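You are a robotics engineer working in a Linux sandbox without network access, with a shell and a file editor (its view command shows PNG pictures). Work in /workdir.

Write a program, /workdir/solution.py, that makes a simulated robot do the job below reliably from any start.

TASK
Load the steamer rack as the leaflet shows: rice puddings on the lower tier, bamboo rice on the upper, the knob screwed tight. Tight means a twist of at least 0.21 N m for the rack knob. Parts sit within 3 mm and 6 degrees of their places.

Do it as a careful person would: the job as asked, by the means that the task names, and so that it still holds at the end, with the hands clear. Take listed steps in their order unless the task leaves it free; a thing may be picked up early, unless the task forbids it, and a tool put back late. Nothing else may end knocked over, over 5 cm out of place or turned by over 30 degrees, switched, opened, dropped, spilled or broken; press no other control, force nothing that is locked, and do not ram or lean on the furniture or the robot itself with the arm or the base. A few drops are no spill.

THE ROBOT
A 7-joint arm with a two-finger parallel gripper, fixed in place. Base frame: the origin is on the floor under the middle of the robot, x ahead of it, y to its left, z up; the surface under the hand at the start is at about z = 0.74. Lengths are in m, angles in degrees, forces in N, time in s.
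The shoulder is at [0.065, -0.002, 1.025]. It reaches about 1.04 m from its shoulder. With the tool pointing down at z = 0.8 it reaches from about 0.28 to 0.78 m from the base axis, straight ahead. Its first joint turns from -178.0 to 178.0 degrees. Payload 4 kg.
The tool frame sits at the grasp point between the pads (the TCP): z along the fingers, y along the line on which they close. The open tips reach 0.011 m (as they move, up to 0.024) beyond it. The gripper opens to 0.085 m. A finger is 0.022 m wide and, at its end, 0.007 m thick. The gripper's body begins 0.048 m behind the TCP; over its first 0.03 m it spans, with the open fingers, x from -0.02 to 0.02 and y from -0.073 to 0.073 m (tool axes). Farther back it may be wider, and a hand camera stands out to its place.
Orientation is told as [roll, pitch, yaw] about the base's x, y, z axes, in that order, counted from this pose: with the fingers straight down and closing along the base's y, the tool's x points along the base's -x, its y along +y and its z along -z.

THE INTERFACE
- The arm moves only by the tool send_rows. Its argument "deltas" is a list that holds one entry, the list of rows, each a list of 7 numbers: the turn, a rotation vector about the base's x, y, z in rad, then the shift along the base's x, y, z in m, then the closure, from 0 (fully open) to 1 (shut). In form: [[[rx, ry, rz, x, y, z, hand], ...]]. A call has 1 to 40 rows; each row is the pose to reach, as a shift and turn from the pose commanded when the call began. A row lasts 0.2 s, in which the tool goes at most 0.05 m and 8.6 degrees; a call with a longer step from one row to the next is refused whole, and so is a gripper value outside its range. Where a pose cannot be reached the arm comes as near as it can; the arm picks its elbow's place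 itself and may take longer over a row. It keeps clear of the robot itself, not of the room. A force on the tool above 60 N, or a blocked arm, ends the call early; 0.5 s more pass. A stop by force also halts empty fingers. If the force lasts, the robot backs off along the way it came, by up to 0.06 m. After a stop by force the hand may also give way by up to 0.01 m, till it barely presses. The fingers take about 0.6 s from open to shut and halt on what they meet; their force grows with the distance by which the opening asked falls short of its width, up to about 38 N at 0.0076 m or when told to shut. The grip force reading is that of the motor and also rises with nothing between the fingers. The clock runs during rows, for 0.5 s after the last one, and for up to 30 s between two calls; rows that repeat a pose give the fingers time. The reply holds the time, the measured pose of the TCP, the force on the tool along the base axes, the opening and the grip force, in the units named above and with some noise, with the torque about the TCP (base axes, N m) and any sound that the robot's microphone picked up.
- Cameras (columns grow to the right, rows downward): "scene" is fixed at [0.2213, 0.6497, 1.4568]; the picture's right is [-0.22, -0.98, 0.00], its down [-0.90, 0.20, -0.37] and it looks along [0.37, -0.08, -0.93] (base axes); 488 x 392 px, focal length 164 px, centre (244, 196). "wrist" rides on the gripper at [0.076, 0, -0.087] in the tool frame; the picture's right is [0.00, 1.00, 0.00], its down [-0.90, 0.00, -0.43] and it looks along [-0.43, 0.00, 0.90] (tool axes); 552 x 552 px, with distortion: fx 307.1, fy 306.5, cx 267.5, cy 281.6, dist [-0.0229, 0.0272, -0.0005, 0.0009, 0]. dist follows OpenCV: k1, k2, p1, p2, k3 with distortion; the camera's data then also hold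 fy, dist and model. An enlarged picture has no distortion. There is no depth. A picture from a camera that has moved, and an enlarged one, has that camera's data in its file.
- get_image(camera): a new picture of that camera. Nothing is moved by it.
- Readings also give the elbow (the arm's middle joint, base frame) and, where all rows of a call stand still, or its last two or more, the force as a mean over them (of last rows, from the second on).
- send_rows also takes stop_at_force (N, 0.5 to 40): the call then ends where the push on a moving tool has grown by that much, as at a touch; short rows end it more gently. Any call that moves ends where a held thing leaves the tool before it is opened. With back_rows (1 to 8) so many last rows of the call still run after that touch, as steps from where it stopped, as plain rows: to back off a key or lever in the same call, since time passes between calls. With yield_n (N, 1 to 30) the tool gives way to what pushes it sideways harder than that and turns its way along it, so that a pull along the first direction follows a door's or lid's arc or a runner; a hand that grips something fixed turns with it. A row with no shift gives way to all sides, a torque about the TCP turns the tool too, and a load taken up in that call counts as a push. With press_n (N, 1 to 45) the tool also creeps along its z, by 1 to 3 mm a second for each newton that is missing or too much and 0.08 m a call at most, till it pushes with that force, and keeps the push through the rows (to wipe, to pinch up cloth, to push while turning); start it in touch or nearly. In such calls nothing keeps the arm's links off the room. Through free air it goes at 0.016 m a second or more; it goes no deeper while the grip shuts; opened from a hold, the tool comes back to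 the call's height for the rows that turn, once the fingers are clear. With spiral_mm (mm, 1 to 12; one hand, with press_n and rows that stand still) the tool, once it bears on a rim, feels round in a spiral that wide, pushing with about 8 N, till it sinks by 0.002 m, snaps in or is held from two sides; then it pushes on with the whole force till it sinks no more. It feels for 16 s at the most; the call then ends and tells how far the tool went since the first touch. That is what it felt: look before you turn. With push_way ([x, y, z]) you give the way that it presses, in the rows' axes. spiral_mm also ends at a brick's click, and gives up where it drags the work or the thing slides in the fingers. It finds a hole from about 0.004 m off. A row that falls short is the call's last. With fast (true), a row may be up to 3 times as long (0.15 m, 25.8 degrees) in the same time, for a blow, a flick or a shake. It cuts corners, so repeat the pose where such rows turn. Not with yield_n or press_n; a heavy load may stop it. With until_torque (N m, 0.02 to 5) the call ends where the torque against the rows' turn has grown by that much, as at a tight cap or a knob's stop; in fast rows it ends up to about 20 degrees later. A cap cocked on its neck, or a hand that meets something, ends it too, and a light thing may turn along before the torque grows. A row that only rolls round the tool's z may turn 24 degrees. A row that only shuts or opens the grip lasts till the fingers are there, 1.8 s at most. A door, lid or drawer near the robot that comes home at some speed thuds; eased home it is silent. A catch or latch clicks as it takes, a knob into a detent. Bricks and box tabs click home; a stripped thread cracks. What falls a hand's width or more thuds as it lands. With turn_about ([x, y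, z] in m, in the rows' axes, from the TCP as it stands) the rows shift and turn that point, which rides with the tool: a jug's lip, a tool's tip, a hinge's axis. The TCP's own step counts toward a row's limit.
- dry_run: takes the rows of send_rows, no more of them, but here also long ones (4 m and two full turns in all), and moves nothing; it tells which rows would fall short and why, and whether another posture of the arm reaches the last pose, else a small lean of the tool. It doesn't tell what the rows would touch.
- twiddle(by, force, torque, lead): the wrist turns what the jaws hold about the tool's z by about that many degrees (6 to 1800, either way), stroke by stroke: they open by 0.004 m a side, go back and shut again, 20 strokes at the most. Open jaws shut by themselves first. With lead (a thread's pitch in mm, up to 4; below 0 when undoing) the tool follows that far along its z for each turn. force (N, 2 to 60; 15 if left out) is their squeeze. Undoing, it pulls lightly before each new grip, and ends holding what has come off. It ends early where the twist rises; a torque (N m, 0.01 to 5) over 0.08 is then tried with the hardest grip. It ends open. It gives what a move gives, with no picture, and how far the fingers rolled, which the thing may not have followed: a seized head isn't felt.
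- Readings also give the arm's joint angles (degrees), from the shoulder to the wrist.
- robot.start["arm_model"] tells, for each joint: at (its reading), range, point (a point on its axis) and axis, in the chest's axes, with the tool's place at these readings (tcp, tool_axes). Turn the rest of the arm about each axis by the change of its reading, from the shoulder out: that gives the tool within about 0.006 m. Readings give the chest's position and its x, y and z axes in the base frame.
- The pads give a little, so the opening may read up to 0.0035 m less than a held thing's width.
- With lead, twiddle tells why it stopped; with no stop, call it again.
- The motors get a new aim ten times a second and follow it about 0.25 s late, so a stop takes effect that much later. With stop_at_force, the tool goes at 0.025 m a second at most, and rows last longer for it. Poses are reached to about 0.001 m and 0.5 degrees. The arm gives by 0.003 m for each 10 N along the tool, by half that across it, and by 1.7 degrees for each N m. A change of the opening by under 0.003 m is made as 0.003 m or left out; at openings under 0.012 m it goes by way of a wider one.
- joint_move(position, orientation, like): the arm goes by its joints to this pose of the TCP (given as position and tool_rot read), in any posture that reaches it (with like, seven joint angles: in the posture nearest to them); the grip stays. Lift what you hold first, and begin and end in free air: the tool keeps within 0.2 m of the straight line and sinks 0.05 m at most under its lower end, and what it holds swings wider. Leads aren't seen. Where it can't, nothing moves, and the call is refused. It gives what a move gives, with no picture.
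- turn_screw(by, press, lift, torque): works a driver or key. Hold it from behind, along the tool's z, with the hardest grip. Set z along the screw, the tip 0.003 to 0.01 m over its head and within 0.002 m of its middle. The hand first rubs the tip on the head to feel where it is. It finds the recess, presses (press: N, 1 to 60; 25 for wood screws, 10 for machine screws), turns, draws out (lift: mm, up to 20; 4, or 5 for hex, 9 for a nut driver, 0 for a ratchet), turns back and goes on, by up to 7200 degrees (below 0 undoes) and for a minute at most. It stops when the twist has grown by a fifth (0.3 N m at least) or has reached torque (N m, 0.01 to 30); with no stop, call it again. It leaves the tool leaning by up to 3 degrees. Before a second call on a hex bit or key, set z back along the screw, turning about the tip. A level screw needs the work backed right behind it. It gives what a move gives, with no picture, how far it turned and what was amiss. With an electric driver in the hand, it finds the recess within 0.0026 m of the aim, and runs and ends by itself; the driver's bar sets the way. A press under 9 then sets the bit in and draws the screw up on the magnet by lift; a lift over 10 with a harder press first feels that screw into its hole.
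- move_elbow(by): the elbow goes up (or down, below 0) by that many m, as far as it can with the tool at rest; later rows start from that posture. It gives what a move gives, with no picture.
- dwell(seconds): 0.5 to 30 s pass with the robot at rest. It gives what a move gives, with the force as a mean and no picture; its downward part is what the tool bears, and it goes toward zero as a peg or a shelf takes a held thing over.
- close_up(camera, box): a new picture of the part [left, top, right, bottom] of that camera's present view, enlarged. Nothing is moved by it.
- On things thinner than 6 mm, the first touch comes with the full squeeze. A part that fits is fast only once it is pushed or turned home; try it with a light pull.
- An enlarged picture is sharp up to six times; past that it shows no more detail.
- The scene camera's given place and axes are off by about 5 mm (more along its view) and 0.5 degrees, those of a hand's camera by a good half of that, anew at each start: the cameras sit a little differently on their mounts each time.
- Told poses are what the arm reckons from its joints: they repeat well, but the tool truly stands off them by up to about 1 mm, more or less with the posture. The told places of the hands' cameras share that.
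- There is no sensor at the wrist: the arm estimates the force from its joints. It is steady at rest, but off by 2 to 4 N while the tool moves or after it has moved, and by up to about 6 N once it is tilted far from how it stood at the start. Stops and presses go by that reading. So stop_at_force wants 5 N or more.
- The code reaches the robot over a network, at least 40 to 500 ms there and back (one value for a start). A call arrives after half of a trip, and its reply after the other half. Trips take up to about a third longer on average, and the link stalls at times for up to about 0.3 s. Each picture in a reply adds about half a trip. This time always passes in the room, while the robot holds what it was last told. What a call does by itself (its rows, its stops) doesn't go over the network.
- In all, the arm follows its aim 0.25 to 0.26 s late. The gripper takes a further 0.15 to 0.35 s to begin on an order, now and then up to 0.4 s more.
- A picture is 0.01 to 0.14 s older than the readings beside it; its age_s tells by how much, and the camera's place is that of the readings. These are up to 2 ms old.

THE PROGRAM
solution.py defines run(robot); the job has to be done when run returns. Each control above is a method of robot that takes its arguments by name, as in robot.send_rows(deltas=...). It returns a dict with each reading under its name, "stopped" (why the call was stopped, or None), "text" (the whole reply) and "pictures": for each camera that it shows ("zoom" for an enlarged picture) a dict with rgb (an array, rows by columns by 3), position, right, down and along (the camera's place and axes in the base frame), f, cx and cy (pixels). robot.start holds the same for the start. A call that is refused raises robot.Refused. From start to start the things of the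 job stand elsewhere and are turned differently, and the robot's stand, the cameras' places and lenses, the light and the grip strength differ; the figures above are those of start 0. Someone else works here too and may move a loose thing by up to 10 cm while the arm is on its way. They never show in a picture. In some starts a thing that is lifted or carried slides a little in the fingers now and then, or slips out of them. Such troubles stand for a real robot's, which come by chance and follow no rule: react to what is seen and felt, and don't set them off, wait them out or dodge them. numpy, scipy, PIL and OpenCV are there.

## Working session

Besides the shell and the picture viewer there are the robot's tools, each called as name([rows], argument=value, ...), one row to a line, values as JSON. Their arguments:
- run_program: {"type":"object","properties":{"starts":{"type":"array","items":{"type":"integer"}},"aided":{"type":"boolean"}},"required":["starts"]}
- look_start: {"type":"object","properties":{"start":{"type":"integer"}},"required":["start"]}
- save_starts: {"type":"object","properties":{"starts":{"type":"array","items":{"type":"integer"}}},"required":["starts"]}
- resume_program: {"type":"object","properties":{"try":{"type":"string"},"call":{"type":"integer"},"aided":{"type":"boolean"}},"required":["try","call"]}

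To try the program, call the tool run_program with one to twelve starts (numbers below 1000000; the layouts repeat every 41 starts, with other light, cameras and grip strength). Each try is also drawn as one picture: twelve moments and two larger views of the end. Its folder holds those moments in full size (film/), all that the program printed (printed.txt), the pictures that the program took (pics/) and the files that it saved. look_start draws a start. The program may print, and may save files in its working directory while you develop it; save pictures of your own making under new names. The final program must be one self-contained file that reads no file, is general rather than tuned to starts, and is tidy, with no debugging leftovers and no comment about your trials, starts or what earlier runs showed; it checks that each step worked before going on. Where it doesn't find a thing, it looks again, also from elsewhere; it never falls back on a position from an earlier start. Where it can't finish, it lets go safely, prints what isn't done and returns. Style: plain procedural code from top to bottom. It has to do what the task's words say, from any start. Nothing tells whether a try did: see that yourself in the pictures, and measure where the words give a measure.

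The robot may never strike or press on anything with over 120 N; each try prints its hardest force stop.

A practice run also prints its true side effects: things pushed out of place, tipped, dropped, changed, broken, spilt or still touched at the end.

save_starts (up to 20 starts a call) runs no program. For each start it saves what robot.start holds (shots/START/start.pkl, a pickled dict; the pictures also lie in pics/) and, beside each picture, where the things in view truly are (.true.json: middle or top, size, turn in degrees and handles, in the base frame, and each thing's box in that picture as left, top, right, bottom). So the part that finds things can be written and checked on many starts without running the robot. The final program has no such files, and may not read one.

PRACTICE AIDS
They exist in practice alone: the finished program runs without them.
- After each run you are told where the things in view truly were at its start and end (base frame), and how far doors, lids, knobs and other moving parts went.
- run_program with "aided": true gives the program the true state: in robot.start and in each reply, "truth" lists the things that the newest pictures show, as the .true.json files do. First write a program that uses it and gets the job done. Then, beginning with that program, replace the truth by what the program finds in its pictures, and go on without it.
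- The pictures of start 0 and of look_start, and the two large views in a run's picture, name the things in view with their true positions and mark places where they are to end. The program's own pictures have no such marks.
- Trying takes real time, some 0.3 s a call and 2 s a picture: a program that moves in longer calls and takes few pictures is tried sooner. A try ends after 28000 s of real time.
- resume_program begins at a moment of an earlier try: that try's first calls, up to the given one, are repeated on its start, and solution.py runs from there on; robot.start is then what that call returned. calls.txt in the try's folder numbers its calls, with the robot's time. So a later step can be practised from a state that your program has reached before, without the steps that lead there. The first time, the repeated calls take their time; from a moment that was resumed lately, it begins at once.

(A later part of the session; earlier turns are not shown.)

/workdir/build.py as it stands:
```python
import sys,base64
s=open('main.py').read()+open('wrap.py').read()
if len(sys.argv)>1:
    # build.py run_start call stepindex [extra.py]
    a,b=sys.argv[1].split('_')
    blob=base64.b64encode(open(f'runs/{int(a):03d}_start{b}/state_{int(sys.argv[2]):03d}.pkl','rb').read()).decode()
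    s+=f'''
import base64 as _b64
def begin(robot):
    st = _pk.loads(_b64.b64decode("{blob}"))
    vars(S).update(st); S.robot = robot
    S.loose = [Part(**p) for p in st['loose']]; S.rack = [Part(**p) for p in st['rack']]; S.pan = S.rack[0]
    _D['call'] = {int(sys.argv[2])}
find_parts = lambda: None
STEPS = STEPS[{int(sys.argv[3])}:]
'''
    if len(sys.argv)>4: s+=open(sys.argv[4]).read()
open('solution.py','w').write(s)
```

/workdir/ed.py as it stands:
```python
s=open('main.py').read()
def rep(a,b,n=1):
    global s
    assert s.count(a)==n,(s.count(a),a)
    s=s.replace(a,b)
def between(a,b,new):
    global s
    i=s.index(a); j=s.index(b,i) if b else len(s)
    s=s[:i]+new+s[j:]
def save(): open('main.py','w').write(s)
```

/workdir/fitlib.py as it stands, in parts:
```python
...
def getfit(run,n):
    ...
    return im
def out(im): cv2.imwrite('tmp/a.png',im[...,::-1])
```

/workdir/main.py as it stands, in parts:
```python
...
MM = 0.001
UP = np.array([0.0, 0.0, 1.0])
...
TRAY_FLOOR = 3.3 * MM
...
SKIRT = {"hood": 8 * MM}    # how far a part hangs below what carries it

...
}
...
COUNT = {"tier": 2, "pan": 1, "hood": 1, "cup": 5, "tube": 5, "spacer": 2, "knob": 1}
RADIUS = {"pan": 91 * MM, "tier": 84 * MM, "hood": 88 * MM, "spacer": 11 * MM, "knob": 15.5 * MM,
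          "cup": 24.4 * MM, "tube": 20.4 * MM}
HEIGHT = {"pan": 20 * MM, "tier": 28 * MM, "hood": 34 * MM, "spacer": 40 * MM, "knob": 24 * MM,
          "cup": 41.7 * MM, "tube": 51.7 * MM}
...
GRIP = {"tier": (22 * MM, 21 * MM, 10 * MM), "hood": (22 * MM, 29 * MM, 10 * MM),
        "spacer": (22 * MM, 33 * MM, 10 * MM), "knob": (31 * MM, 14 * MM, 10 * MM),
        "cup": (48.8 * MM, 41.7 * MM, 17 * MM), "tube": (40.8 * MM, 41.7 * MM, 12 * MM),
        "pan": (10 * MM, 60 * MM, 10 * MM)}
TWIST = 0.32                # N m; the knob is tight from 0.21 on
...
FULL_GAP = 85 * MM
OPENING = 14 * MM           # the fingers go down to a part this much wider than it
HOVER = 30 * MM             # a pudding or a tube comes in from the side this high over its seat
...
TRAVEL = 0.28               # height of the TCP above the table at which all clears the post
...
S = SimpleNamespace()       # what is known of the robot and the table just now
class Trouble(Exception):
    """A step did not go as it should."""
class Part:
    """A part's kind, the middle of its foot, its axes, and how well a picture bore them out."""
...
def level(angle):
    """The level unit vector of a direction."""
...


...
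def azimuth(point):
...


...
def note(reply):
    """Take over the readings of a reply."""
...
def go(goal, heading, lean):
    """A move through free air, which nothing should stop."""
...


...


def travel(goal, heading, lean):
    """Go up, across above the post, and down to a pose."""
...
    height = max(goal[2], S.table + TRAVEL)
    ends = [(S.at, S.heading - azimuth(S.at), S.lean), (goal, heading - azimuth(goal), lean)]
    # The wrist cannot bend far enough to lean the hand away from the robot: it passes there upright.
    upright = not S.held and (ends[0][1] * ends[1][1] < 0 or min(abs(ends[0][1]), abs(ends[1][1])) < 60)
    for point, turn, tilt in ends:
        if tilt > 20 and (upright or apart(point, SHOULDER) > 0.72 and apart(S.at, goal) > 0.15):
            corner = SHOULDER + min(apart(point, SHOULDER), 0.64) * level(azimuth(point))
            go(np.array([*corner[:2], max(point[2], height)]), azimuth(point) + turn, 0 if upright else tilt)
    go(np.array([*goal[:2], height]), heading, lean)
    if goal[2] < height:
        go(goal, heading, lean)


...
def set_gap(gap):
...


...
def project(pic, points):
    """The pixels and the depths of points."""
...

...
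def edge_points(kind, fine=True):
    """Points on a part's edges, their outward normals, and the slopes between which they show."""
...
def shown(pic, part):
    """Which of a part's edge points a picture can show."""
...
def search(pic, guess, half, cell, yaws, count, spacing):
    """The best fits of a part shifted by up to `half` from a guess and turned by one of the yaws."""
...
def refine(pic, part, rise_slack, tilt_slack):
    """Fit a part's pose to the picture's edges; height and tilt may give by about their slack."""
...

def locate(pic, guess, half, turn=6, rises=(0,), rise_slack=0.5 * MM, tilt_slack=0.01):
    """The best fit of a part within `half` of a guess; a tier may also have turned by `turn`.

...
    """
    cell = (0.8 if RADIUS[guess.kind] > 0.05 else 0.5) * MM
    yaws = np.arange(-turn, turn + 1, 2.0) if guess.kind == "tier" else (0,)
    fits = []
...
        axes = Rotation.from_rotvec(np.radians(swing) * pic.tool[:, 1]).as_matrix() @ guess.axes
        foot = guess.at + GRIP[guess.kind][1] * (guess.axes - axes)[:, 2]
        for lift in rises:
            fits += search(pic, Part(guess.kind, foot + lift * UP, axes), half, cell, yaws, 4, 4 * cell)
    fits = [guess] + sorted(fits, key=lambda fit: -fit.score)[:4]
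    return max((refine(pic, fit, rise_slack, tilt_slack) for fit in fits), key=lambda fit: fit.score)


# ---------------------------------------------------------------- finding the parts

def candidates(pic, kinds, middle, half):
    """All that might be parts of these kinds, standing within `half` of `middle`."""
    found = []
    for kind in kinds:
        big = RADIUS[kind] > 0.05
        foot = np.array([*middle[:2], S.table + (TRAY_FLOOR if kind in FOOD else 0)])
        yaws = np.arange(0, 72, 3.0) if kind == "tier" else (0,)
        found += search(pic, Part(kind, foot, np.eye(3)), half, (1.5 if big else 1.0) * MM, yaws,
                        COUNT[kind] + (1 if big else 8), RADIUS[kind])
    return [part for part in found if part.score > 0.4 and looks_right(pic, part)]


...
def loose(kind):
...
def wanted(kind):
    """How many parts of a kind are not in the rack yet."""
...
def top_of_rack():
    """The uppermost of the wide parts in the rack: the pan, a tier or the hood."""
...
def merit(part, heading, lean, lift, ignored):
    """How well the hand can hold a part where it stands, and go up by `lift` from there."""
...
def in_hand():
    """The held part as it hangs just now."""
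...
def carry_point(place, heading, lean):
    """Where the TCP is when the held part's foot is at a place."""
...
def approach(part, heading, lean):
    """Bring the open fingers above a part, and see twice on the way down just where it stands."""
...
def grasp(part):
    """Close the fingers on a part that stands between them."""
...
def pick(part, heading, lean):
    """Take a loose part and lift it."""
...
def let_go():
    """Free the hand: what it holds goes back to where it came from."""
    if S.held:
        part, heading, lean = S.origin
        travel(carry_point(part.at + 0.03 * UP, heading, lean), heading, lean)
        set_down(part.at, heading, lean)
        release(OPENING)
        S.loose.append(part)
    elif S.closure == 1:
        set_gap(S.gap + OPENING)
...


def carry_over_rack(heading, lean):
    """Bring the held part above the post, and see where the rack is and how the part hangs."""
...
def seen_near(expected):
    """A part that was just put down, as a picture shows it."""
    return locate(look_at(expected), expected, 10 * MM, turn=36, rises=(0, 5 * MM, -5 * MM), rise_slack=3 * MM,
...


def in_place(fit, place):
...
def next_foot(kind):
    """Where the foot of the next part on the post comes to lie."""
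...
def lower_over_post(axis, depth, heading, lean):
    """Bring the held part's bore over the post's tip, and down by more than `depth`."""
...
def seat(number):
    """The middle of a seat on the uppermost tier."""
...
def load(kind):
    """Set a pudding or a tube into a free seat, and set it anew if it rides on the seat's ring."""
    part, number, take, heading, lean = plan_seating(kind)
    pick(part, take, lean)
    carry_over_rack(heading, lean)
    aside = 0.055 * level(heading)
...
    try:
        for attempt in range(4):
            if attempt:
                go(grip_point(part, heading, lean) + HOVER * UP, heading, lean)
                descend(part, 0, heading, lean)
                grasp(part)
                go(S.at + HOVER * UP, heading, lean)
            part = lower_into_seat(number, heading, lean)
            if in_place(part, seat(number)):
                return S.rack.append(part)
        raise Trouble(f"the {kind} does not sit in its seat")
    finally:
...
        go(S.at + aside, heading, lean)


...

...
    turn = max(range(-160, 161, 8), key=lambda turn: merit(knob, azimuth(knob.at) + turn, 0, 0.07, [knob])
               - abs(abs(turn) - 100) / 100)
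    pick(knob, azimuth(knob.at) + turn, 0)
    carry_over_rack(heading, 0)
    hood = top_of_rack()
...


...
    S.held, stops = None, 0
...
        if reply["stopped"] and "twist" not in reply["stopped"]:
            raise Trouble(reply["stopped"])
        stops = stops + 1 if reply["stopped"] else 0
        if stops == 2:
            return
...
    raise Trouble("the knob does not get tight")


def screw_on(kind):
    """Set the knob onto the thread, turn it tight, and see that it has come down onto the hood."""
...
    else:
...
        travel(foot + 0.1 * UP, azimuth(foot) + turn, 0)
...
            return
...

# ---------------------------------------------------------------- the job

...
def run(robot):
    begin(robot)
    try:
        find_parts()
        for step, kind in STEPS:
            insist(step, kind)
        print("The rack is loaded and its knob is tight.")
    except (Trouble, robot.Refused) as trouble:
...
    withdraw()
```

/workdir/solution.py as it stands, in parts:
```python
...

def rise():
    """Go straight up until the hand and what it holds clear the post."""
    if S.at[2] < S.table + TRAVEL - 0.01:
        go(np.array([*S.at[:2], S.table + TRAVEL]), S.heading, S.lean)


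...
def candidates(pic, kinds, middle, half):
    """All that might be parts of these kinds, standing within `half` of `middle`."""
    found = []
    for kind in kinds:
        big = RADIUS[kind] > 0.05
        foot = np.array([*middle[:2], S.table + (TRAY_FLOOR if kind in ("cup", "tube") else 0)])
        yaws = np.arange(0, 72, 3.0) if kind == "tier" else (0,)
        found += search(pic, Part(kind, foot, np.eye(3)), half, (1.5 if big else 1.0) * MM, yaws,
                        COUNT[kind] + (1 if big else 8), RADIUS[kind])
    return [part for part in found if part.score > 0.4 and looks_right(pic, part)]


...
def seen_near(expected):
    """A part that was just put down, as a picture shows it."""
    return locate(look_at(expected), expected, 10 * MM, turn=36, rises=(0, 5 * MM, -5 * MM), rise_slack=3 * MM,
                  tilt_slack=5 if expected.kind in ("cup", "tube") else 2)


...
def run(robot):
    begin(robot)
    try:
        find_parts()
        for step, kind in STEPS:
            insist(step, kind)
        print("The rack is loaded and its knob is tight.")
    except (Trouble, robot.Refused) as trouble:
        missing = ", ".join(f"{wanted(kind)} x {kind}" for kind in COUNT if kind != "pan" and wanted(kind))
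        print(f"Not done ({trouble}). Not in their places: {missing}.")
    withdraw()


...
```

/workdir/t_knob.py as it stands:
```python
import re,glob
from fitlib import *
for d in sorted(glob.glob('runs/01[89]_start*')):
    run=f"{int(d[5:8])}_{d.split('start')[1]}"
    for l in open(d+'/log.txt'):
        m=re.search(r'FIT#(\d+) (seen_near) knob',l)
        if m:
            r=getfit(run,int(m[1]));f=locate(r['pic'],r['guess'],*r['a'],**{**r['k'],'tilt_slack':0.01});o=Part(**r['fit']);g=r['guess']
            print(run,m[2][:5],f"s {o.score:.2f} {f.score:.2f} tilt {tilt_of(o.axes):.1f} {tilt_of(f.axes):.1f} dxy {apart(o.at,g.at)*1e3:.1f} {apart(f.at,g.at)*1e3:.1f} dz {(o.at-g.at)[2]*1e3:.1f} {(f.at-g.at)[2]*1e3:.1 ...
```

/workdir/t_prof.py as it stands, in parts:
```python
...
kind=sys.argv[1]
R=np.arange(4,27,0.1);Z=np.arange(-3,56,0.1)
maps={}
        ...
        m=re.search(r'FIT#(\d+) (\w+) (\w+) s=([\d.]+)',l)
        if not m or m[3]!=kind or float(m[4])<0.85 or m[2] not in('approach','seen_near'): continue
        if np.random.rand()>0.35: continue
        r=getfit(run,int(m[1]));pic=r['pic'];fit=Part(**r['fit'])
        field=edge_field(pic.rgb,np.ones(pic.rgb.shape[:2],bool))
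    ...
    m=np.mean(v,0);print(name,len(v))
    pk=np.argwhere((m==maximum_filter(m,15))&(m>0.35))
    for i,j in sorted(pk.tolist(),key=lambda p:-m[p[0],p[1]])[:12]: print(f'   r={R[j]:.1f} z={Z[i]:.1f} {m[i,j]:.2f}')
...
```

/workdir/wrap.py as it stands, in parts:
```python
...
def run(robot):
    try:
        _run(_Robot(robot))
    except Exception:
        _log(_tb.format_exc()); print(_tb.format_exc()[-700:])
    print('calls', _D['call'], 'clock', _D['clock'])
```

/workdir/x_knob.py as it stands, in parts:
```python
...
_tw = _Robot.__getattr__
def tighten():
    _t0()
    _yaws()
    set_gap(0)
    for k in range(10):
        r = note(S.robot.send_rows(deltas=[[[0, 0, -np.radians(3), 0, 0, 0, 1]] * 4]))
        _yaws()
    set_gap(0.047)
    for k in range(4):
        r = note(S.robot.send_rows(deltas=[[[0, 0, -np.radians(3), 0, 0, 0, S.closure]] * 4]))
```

```bash
cd /workdir && python - <<'E'
from ed import *
between('''# Further edges, which''','''COUNT = {"tier": 2,''','''# Further edges, which are made out only from close by: the cup's foot and band, its pudding and date.
FINE_EDGES = {"cup": [(0, 0, 20.1, 0.5, 0.25, np.inf), (0, 0, 23.7, 32.6, 0.25, np.inf),
                      (0, 0, 23.8, 36.7, 0.25, np.inf), (0, 0, 21.5, 36.4, -np.inf, 0),
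                      (0, 0, 8.75, 35.7, -0.7, np.inf)]}
''')
between('''def locate(''','''# ---------------------------------------------------------------- finding''','''def locate(pic, guess, half, turn=6, rises=(0,), rise_slack=0.5 * MM, tilt_slack=0.01):
    """The best fit of a part within `half` of a guess; a tier may also have turned by `turn`.

    A cup or a tube that is free to tilt is also tried swung about the line between the pads.
    """
    cell = (0.8 if RADIUS[guess.kind] > 0.05 else 0.5) * MM
    yaws = np.arange(-turn, turn + 1, 2.0) if guess.kind == "tier" else (0,)
    fits = []
    for swing in range(-12, 13, 4) if guess.kind in FOOD and tilt_slack > 1 else (0,):
        axes = Rotation.from_rotvec(np.radians(swing) * pic.tool[:, 1]).as_matrix() @ guess.axes
        foot = guess.at + GRIP[guess.kind][1] * (guess.axes - axes)[:, 2]
        for lift in rises:
            fits += search(pic, Part(guess.kind, foot + lift * UP, axes), half, cell, yaws, 4, 4 * cell)
    fits = [guess] + sorted(fits, key=lambda fit: -fit.score)[:4]
    return max((refine(pic, fit, rise_slack, tilt_slack) for fit in fits), key=lambda fit: fit.score)


''')
rep('''SKIRT = {"hood"''','''FOOD = ("cup", "tube")      # a rice pudding's cup, a tube of bamboo rice
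SKIRT = {"hood"''')
rep('''TRAY_FLOOR if kind in ("cup", "tube") else 0''','''TRAY_FLOOR if kind in FOOD else 0''')
rep('''tilt_slack=5 if expected.kind in ("cup", "tube") else 2)''','''tilt_slack={"cup": 5, "tube": 5, "knob": 0.01}.get(expected.kind, 2))''')
rep('''def rise():
    """Go straight up until the hand and what it holds clear the post."""
    if S.at[2] < S.table + TRAVEL - 0.01:
        go(np.array([*S.at[:2], S.table + TRAVEL]), S.heading, S.lean)
''','''def rise(z):
    """Go straight up to a height, unless the TCP is about there or above it."""
    if S.at[2] < z - 8 * MM:
        go(np.array([*S.at[:2], z]), S.heading, S.lean)
''')
rep('''    rise()
    height =''','''    rise(S.table + TRAVEL)
    height =''')
rep('''        set_gap(S.gap + OPENING)
    rise()''','''        set_gap(S.gap + OPENING)
    rise(S.table + TRAVEL)''')
rep('''    aside = 0.055 * level(heading)
    travel(carry_point(seat(number) + HOVER * UP + aside, heading, lean), heading, lean)
''','''    aside = 0.055 * level(heading)
    entry = carry_point(seat(number) + HOVER * UP + aside, heading, lean)
    travel(entry, heading, lean)
''')
rep('''    finally:
        go(S.at + aside''','''    finally:
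        rise(entry[2])
        go(S.at + aside''')
between('''def tighten():''','''# ---------------------------------------------------------------- the job''','''def set_on_post(knob, heading):
    """Bring the knob onto the start of the post's thread; the fingers stay shut on it."""
    turn = max(range(-160, 161, 8), key=lambda turn: merit(knob, azimuth(knob.at) + turn, 0, 0.07, [knob])
               - abs(abs(turn) - 100) / 100)
    pick(knob, azimuth(knob.at) + turn, 0)
    carry_over_rack(heading, 0)
    hood = top_of_rack()
    lower_over_post(hood.at + HEIGHT["hood"] * hood.axes[:, 2], 7 * MM, heading, 0)
    S.rack.append(in_hand())


def tighten(knob, heading):
    """Turn the knob by half turns in the middle of the wrist's range, until its twist stops two in a row."""
    middle, offset = S.at, knob.at[2] - S.at[2]
    S.held, stops = None, 0
    for _ in range(30):
        reply = note(S.robot.twiddle(by=180, force=15, torque=TWIST, lead=1))
        S.closure, knob.at[2] = 1 - S.gap / FULL_GAP, S.at[2] + offset
        if reply["stopped"] and "twist" not in reply["stopped"]:
            raise Trouble(reply["stopped"])
        stops = stops + 1 if reply["stopped"] else 0
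        if stops == 2:
            return
        go(np.array([*middle[:2], S.at[2]]), heading, 0)
    raise Trouble("the knob does not get tight")


def screw_on(kind):
    """Set the knob onto the thread, turn it tight, and see that it has come down onto the hood."""
    heading = azimuth(S.pan.at) + 90
    if wanted(kind):
        set_on_post(loose(kind)[0], heading)
    else:
        approach(S.rack[-1], heading, 0)
        grasp(S.rack[-1])
    tighten(S.rack[-1], heading)
    foot = np.array([*top_of_rack().at[:2], next_foot(kind)[2]])
    for turn in (90, 0, -90):
        travel(foot + 0.1 * UP, azimuth(foot) + turn, 0)
        if in_place(seen_near(Part(kind, foot, np.eye(3))), foot):
            return
    raise Trouble("the knob is not seen in its place")


''')
rep('''        missing = ", ".join(f"{wanted(kind)} x {kind}" for kind in COUNT if kind != "pan" and wanted(kind))
        print(f"Not done ({trouble}). Not in their places: {missing}.")''','''        missing = [f"{wanted(kind)} x {kind} not in place" for kind in COUNT if kind != "pan" and wanted(kind)]
        print(f"Not done ({trouble}): " + ", ".join(missing + ["the knob not known to be tight."]))''')
save()
E
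sed -i "s/    if caller!='approach': k\['swings'\]=eval(sys.argv\[4\])//" t_fine.py
sed -i "s/\*\*r\['k'\],swings=range(-12,13,4 if m\[2\]\[0\]=='c' else 6))/**{**r['k'],'tilt_slack':0.01})/; s/(check_grip|seen_near)/(seen_near)/" t_knob.py
( (python t_fine.py tube check_grip 60 0; python t_knob.py) > tmp/o1 2>&1 & (python t_fine.py cup check_grip 120 0 | tail -n 6) > tmp/o2 2>&1; wait); cat tmp/o1 tmp/o2; ls runs/019_start17/state_4*
```

```text
tube check_grip cols s_old s_new dtilt_old dtilt_new e_old e_new dz dxy 0.58s
[[ 0.78  0.78 -0.75 -0.72  0.26  0.26 -0.22  0.  ]
 [ 0.86  0.87  0.27  0.36  1.37  1.41 -0.13  0.27]
 [ 0.92  0.92  0.66  0.92  2.73  2.9   0.04  0.43]]
18_1 seen_ s 0.71 0.71 tilt 1.8 0.0 dxy 0.2 1.6 dz 1.0 3.0
18_10 seen_ s 0.69 0.69 tilt 1.6 0.0 dxy 0.6 1.4 dz 0.9 1.6
18_11 seen_ s 0.73 0.74 tilt 1.5 0.0 dxy 0.4 0.3 dz 0.8 1.7
18_2 seen_ s 0.78 0.78 tilt 1.4 0.0 dxy 0.6 1.4 dz 1.2 1.9
18_21 seen_ s 0.78 0.77 tilt 1.4 0.0 dxy 0.6 1.9 dz 1.3 3.0
18_4 seen_ s 0.75 0.77 tilt 1.4 0.0 dxy 0.4 1.5 dz 2.1 3.4
18_7 seen_ s 0.84 0.85 tilt 1.4 0.0 dxy 0.5 0.6 dz 1.3 2.4
18_8 seen_ s 0.77 0.77 tilt 1.1 0.0 dxy 0.5 1.1 dz 1.1 1.8
18_9 seen_ s 0.86 0.85 tilt 1.4 0.0 dxy 0.9 1.3 dz 1.0 0.8
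19_14 seen_ s 0.77 0.76 tilt 1.0 0.0 dxy 0.9 1.5 dz 1.6 2.2
19_15 seen_ s 0.71 0.72 tilt 0.7 0.0 dxy 2.2 2.8 dz 3.9 4.4
19_16 seen_ s 0.88 0.88 tilt 1.4 0.0 dxy 1.3 0.8 dz 0.3 0.7
19_18 seen_ s 0.84 0.83 tilt 1.3 0.0 dxy 0.7 1.7 dz 1.2 2.3
19_20 seen_ s 0.77 0.77 tilt 0.9 0.0 dxy 0.9 1.4 dz 2.1 2.7
19_22 seen_ s 0.82 0.81 tilt 1.1 0.0 dxy 1.1 1.8 dz 2.1 2.7
19_3 seen_ s 0.72 0.73 tilt 0.4 0.0 dxy 2.0 2.2 dz 3.5 3.5
19_18 71 T4 old s0.64 tilt 0.6 e[-1.9 -0. ] | new s0.82 tilt 3.8 e[-0.6 -2. ] dz 3.0 dxy 3.4
19_18 74 T3 old s0.83 tilt 3.4 e[-1.  -1.9] | new s0.86 tilt 3.4 e[-1. -2.] dz 0.1 dxy 0.1
cup check_grip cols s_old s_new dtilt_old dtilt_new e_old e_new dz dxy 1.72s
[[ 0.72  0.78 -0.58 -0.91  0.05  0.1  -0.24  0.01]
 [ 0.82  0.85  0.19  0.22  1.35  1.38  0.09  0.12]
 [ 0.88  0.89  0.69  0.69  2.7   2.84  0.26  0.35]]
runs/019_start17/state_415.pkl
runs/019_start17/state_440.pkl
runs/019_start17/state_484.pkl
```

```bash
cd /workdir && sed -e "s/if not m or m\[3\]!=kind or float(m\[4\])<0.85 or m\[2\] not in('approach','seen_near'): continue/if not m or m[3]!=kind or m[2] not in('approach','seen_near'): continue/" -e "/np.random.rand/d" -e "s/\[:14\]//" -e "s/fit=Part(\*\*r\['fit'\])/fit=Part(**r['fit']) if m[2]=='approach' else r['guess']/" -e "s/R=np.arange(4,27,0.1);Z=np.arange(-3,56,0.1)/R=np.arange(2,20,0.05);Z=np.arange(-3,32,0.05)/" -e "s/m>0.35/m>0.25/; s/maximum_filter(m,15)/maximum_filter(m,25)/" t_prof.py > t_prof2.py && python t_prof2.py knob && python - <<'E'
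import cv2,numpy as np,re,glob
from fitlib import *
ims=[cv2.resize(cv2.imread('tmp/prof_knob.png'),(500,486))]
for run in('19_15','19_16'):
    a,b=run.split('_');l=[l for l in open(f'runs/0{a}_start{b}/log.txt') if 'seen_near knob' in l][0]
    r=getfit(run,int(re.search(r'#(\d+)',l)[1]));pic=r['pic'];p=r['guess']
    im=pic.rgb.astype(np.uint8).copy();px,_=project(pic,p.at+edge_points(p.kind)[0]@p.axes.T)
    for u in px[shown(pic,p)]: cv2.circle(im,tuple(int(round(v)) for v in u),1,(0,255,0),-1)
    ims.append(cv2.resize(im[...,::-1],(486,486)))
cv2.imwrite('tmp/a.png',np.hstack(ims))
E
```

```text
near 54
   r=14.9 z=20.0 0.49
   r=11.8 z=23.7 0.44
far 54
   r=12.4 z=22.7 0.54
   r=15.1 z=19.5 0.53
   r=15.7 z=18.2 0.52
   r=8.4 z=31.9 0.26
```

View /workdir/tmp/a.png

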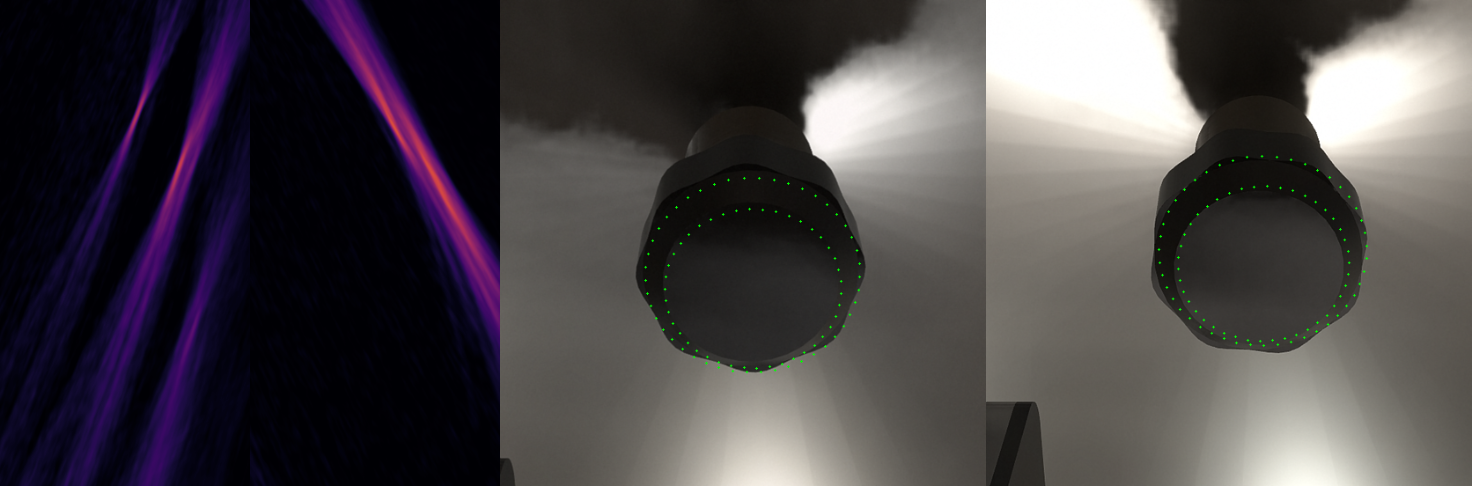

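```bash
cd /workdir && python - <<'E'
from ed import *
rep('''tilt_slack={"cup": 5, "tube": 5, "knob": 0.01}.get(expected.kind, 2))''','''tilt_slack=5 if expected.kind in FOOD else 2)''')
save()
E
sed -i "s/print('calls', _D\['call'\], 'clock', _D\['clock'\])/import resource; print('calls', _D['call'], 'clock', _D['clock'], 'MB', resource.getrusage(0).ru_maxrss \/\/ 1024)/" wrap.py && python build.py 19_17 440 16
```

```text
(no output)
```

resume_program(try="019_start17", call=440, aided=true)

```text
start 17: the program ran to its end; ended at 1229 s after 54 calls; force stops 0; side effects: none; picture: runs/020_start17/film.png
truly, at the start (base frame, m): steamer pan middle [0.574, 0.109, 0.843], turned -84.0 degrees; steamer tier middle [0.467, 0.298, 0.754], turned -89.0 degrees; rice pudding cup middle [0.432, -0.067, 0.765], turned -90.0 degrees; rice pudding cup middle [0.433, -0.231, 0.765], turned -90.0 degrees; rice pudding cup middle [0.511, -0.148, 0.765], turned -90.0 degrees; rice pudding cup middle [0.589, -0.148, 0.765], turned -90.0 degrees; rice pudding cup middle [0.666, -0.066, 0.765], turned -90.0 degrees; brass spacer middle [0.392, 0.072, 0.76], turned 82.0 degrees; steamer tier middle [0.667, 0.458, 0.754], turned -80.0 degrees; bamboo rice tube middle [0.433, -0.149, 0.77], turned -90.0 degrees; bamboo rice tube middle [0.51, -0.066, 0.77], turned -90.0 degrees; bamboo rice tube middle [0.511, -0.23, 0.77], turned -90.0 degrees; bamboo rice tube middle [0.588, -0.066, 0.77], turned -90.0 degrees; bamboo rice tube middle [0.589, -0.23, 0.77], turned -90.0 degrees; brass spacer middle [0.412, 0.176, 0.76], turned -100.0 degrees; drip hood middle [0.457, 0.491, 0.757], turned -94.0 degrees
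truly, at the end (base frame, m): steamer pan middle [0.574, 0.109, 0.843], turned -84.0 degrees; steamer tier middle [0.575, 0.107, 0.85], turned -87.0 degrees; rice pudding cup middle [0.614, 0.149, 0.792], turned -59.0 degrees; rice pudding cup middle [0.549, 0.159, 0.792], turned -62.0 degrees; steamer tier middle [0.575, 0.107, 0.782], turned -80.0 degrees; bamboo rice tube middle [0.554, 0.162, 0.865], turned -53.0 degrees; drip hood middle [0.574, 0.108, 0.913], turned -139.0 degrees; rack knob middle [0.574, 0.109, 0.942], turned -60.0 degrees
The rack is loaded and its knob is tight.
calls 494 clock 1228.7 MB 134
```

```bash
cd /workdir && sed -n '/] twiddle/,$p' runs/020_start17/log.txt | sed -E "s/\{'by.*\} //; s/ F \([^)]*\)//" | cut -c1-170 | awk 'NR<=9 || NR>27'
```

```text
[459  983.1] twiddle  -> (575.2 108.3 224.6) err  T (0.20 0.17 0.13) gap 47.6/0 j (29 35 30 77 -17 73 -77) 
[459  983.1]    TEXT fingers rolled: 180.0 | strokes: 2
[460  987.8] send_rows n=20 d=(-0.4 -0.2 0.0) h=0.44  -> (575.0 107.8 224.6) err (0.2 -0.3 0.0) T (0.24 0.17 0.06) gap 47.6/0 j (16 33 7 76 -4 71 3) 
[461  992.6] send_rows n=20 d=(-0.6 0.2 0.0) h=0.44  -> (574.0 108.7 224.8) err (-0.4 0.7 0.2) T (0.15 -0.02 0.13) gap 47.6/0 j (4 34 -14 76 8 71 84) 
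[462 1002.7] twiddle  -> (573.8 108.0 224.2) err  T (0.05 0.08 0.08) gap 47.6/0 j (25 34 23 77 -13 72 -80) 
[462 1002.7]    TEXT fingers rolled: 180.0 | strokes: 2
[463 1007.5] send_rows n=20 d=(0.3 0.0 0.0) h=0.44  -> (574.1 108.1 224.1) err (0.0 0.1 -0.1) T (0.37 0.08 0.23) gap 47.6/0 j (12 33 1 77 -1 70 0) 
[464 1012.2] send_rows n=20 d=(0.3 -0.1 0.1) h=0.44  -> (575.0 107.5 223.8) err (0.6 -0.5 -0.4) T (0.05 0.14 0.04) gap 47.6/0 j (0 35 -21 76 13 72 81) 
[465 1021.8] twiddle  -> (573.9 109.2 223.7) err  T (0.13 0.07 0.25) gap 47.6/0 j (24 34 20 77 -12 72 -80) 
[478 1121.5] send_rows n=37 d=(0.3 -0.8 0.0) h=0.44  -> (574.5 108.4 222.9) err (0.1 0.4 0.3) T (0.45 0.04 0.27) gap 47.6/0 j (-2 35 -24 76 15 72 79) 
[479 1131.3] twiddle  -> (574.0 108.6 222.6) err  T (0.16 -0.05 0.11) gap 47.6/0 j (23 34 19 77 -11 72 -81) 
[479 1131.3]    TEXT fingers rolled: 180.0 | strokes: 2
[480 1139.5] send_rows n=37 d=(0.4 -0.6 0.0) h=0.44  -> (574.6 108.1 222.3) err (0.2 0.1 -0.3) T (0.24 0.12 -0.06) gap 47.6/0 j (-2 36 -24 76 15 72 79) 
[481 1149.0] twiddle  -> (574.1 108.6 221.8) err  T (0.45 0.15 0.14) gap 47.2/0 j (23 34 19 77 -11 71 -81) 
[481 1149.0]    TEXT fingers rolled: 180.0 | strokes: 2
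[482 1157.1] send_rows n=37 d=(0.3 -0.6 0.0) h=0.44  -> (575.2 107.8 222.0) err (0.8 -0.2 0.2) T (-0.02 0.09 0.35) gap 47.2/0 j (-2 36 -25 76 14 72 79) 
[483 1166.7] twiddle  -> (573.9 109.2 221.9) err  T (0.51 0.18 0.15) gap 47.2/0 j (22 34 19 77 -11 71 -82) 
[483 1166.7]    TEXT fingers rolled: 180.0 | strokes: 2
[484 1171.4] send_rows n=20 d=(0.3 -0.6 0.0) h=0.44  -> (574.6 108.7 221.4) err (0.4 0.1 -0.5) T (0.28 0.14 0.13) gap 47.2/0 j (10 33 -3 76 2 71 -1) 
[485 1176.2] send_rows n=20 d=(-0.2 -0.7 0.5) h=0.44  -> (574.4 107.8 221.8) err (0.0 -0.2 -0.1) T (0.18 0.20 0.00) gap 47.2/0 j (-2 35 -25 76 15 71 79) 
[486 1185.7] twiddle  -> (574.0 108.7 221.3) err  T (0.42 0.17 0.10) gap 47.2/0 j (22 34 19 77 -11 71 -81) 
[486 1185.7]    TEXT fingers rolled: 180.0 | strokes: 2
[487 1193.8] send_rows n=37 d=(0.4 -0.7 0.0) h=0.44  -> (575.4 107.5 221.6) err (1.0 -0.5 0.3) T (0.23 0.14 0.27) gap 47.2/0 j (-2 36 -25 76 15 71 79) 
[488 1206.8] twiddle  -> (574.1 107.7 221.6) err  T (0.18 0.20 0.21) gap 47.2/0 j (-0 35 -21 76 12 71 65) the twist at the wrist rose to the torque asked for
[488 1206.8]    TEXT fingers rolled: 2.0 | strokes: 2 | stopped: the twist at the wrist rose to the torque asked for
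[489 1208.5] send_rows n=5 d=(0.3 0.3 0.0) h=0.44  -> (574.3 107.8 222.0) err (-0.1 -0.2 0.4) T (-0.05 0.13 -0.04) gap 47.2/0 j (-2 36 -25 76 15 72 79) 
[490 1220.6] twiddle  -> (574.2 107.8 222.0) err  T (0.29 0.27 -0.02) gap 47.6/0 j (-1 35 -23 76 14 72 74) the twist at the wrist rose to the torque asked for
[490 1220.6]    TEXT fingers rolled: 1.0 | strokes: 2 | stopped: the twist at the wrist rose to the torque asked for
[491 1222.0] send_rows n=3 d=(0.0 0.0 58.6) h=0.44  -> (573.8 108.0 281.1) err (-0.4 0.2 0.5) T (0.30 0.31 0.07) gap 47.6/0 j (-1 33 -24 69 13 81 75) 
[492 1223.4] send_rows n=3 d=(1.5 0.8 9.5) h=0.44  -> (575.6 108.6 290.5) err (0.3 -0.2 -0.1) T (0.34 0.20 0.12) gap 47.6/0 j (-2 33 -25 67 14 83 80) 
[493 1223.4]   FIT#6 seen_near knob s=0.85 at (575.3 109.2 191.7) off (0.0 0.4 1.1) up (-0.4 1.4) yaw 0.0 
[493 1223.4] >> let_go
[494 1228.7] send_rows n=19 d=(-192.7 -40.6 74.5) h=0.44  -> (382.5 68.1 364.4) err (-0.4 0.1 -0.6) T (0.27 0.08 0.06) gap 47.6/0 j (0 2 -12 93 0 84 -0) 
```

```bash
cd /workdir && cat > x_knob.py <<'E'
_n = [0]
_go = go
def go(*a):
    if _tb.extract_stack()[-2].name == 'tighten':
        _n[0] += 1
        if _n[0] == 7: raise Trouble('injected')
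    return _go(*a)
E
python build.py 19_17 440 16 x_knob.py; ls runs/019_start18/state_0*
```

```text
runs/019_start18/state_041.pkl
runs/019_start18/state_068.pkl
```

resume_program(try="019_start17", call=440, aided=true)

```text
start 17: the program ran to its end; ended at 1250 s after 64 calls; force stops 0; side effects: none; picture: runs/021_start17/film.png
truly, at the start (base frame, m): steamer pan middle [0.574, 0.109, 0.843], turned -84.0 degrees; steamer tier middle [0.467, 0.298, 0.754], turned -89.0 degrees; rice pudding cup middle [0.432, -0.067, 0.765], turned -90.0 degrees; rice pudding cup middle [0.433, -0.231, 0.765], turned -90.0 degrees; rice pudding cup middle [0.511, -0.148, 0.765], turned -90.0 degrees; rice pudding cup middle [0.589, -0.148, 0.765], turned -90.0 degrees; rice pudding cup middle [0.666, -0.066, 0.765], turned -90.0 degrees; brass spacer middle [0.392, 0.072, 0.76], turned 82.0 degrees; steamer tier middle [0.667, 0.458, 0.754], turned -80.0 degrees; bamboo rice tube middle [0.433, -0.149, 0.77], turned -90.0 degrees; bamboo rice tube middle [0.51, -0.066, 0.77], turned -90.0 degrees; bamboo rice tube middle [0.511, -0.23, 0.77], turned -90.0 degrees; bamboo rice tube middle [0.588, -0.066, 0.77], turned -90.0 degrees; bamboo rice tube middle [0.589, -0.23, 0.77], turned -90.0 degrees; brass spacer middle [0.412, 0.176, 0.76], turned -100.0 degrees; drip hood middle [0.457, 0.491, 0.757], turned -94.0 degrees
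truly, at the end (base frame, m): steamer pan middle [0.574, 0.109, 0.843], turned -84.0 degrees; steamer tier middle [0.574, 0.107, 0.85], turned -87.0 degrees; rice pudding cup middle [0.614, 0.149, 0.792], turned -59.0 degrees; rice pudding cup middle [0.548, 0.159, 0.792], turned -62.0 degrees; steamer tier middle [0.574, 0.107, 0.782], turned -80.0 degrees; bamboo rice tube middle [0.554, 0.162, 0.865], turned -53.0 degrees; drip hood middle [0.574, 0.108, 0.913], turned -139.0 degrees; rack knob middle [0.574, 0.109, 0.942], turned -52.0 degrees
knob: injected
The rack is loaded and its knob is tight.
calls 504 clock 1249.7 MB 139
```

```bash
cd /workdir && python build.py && rm -rf runs/00[2-9]* runs/01[0-6]*
```

```text
(no output)
```

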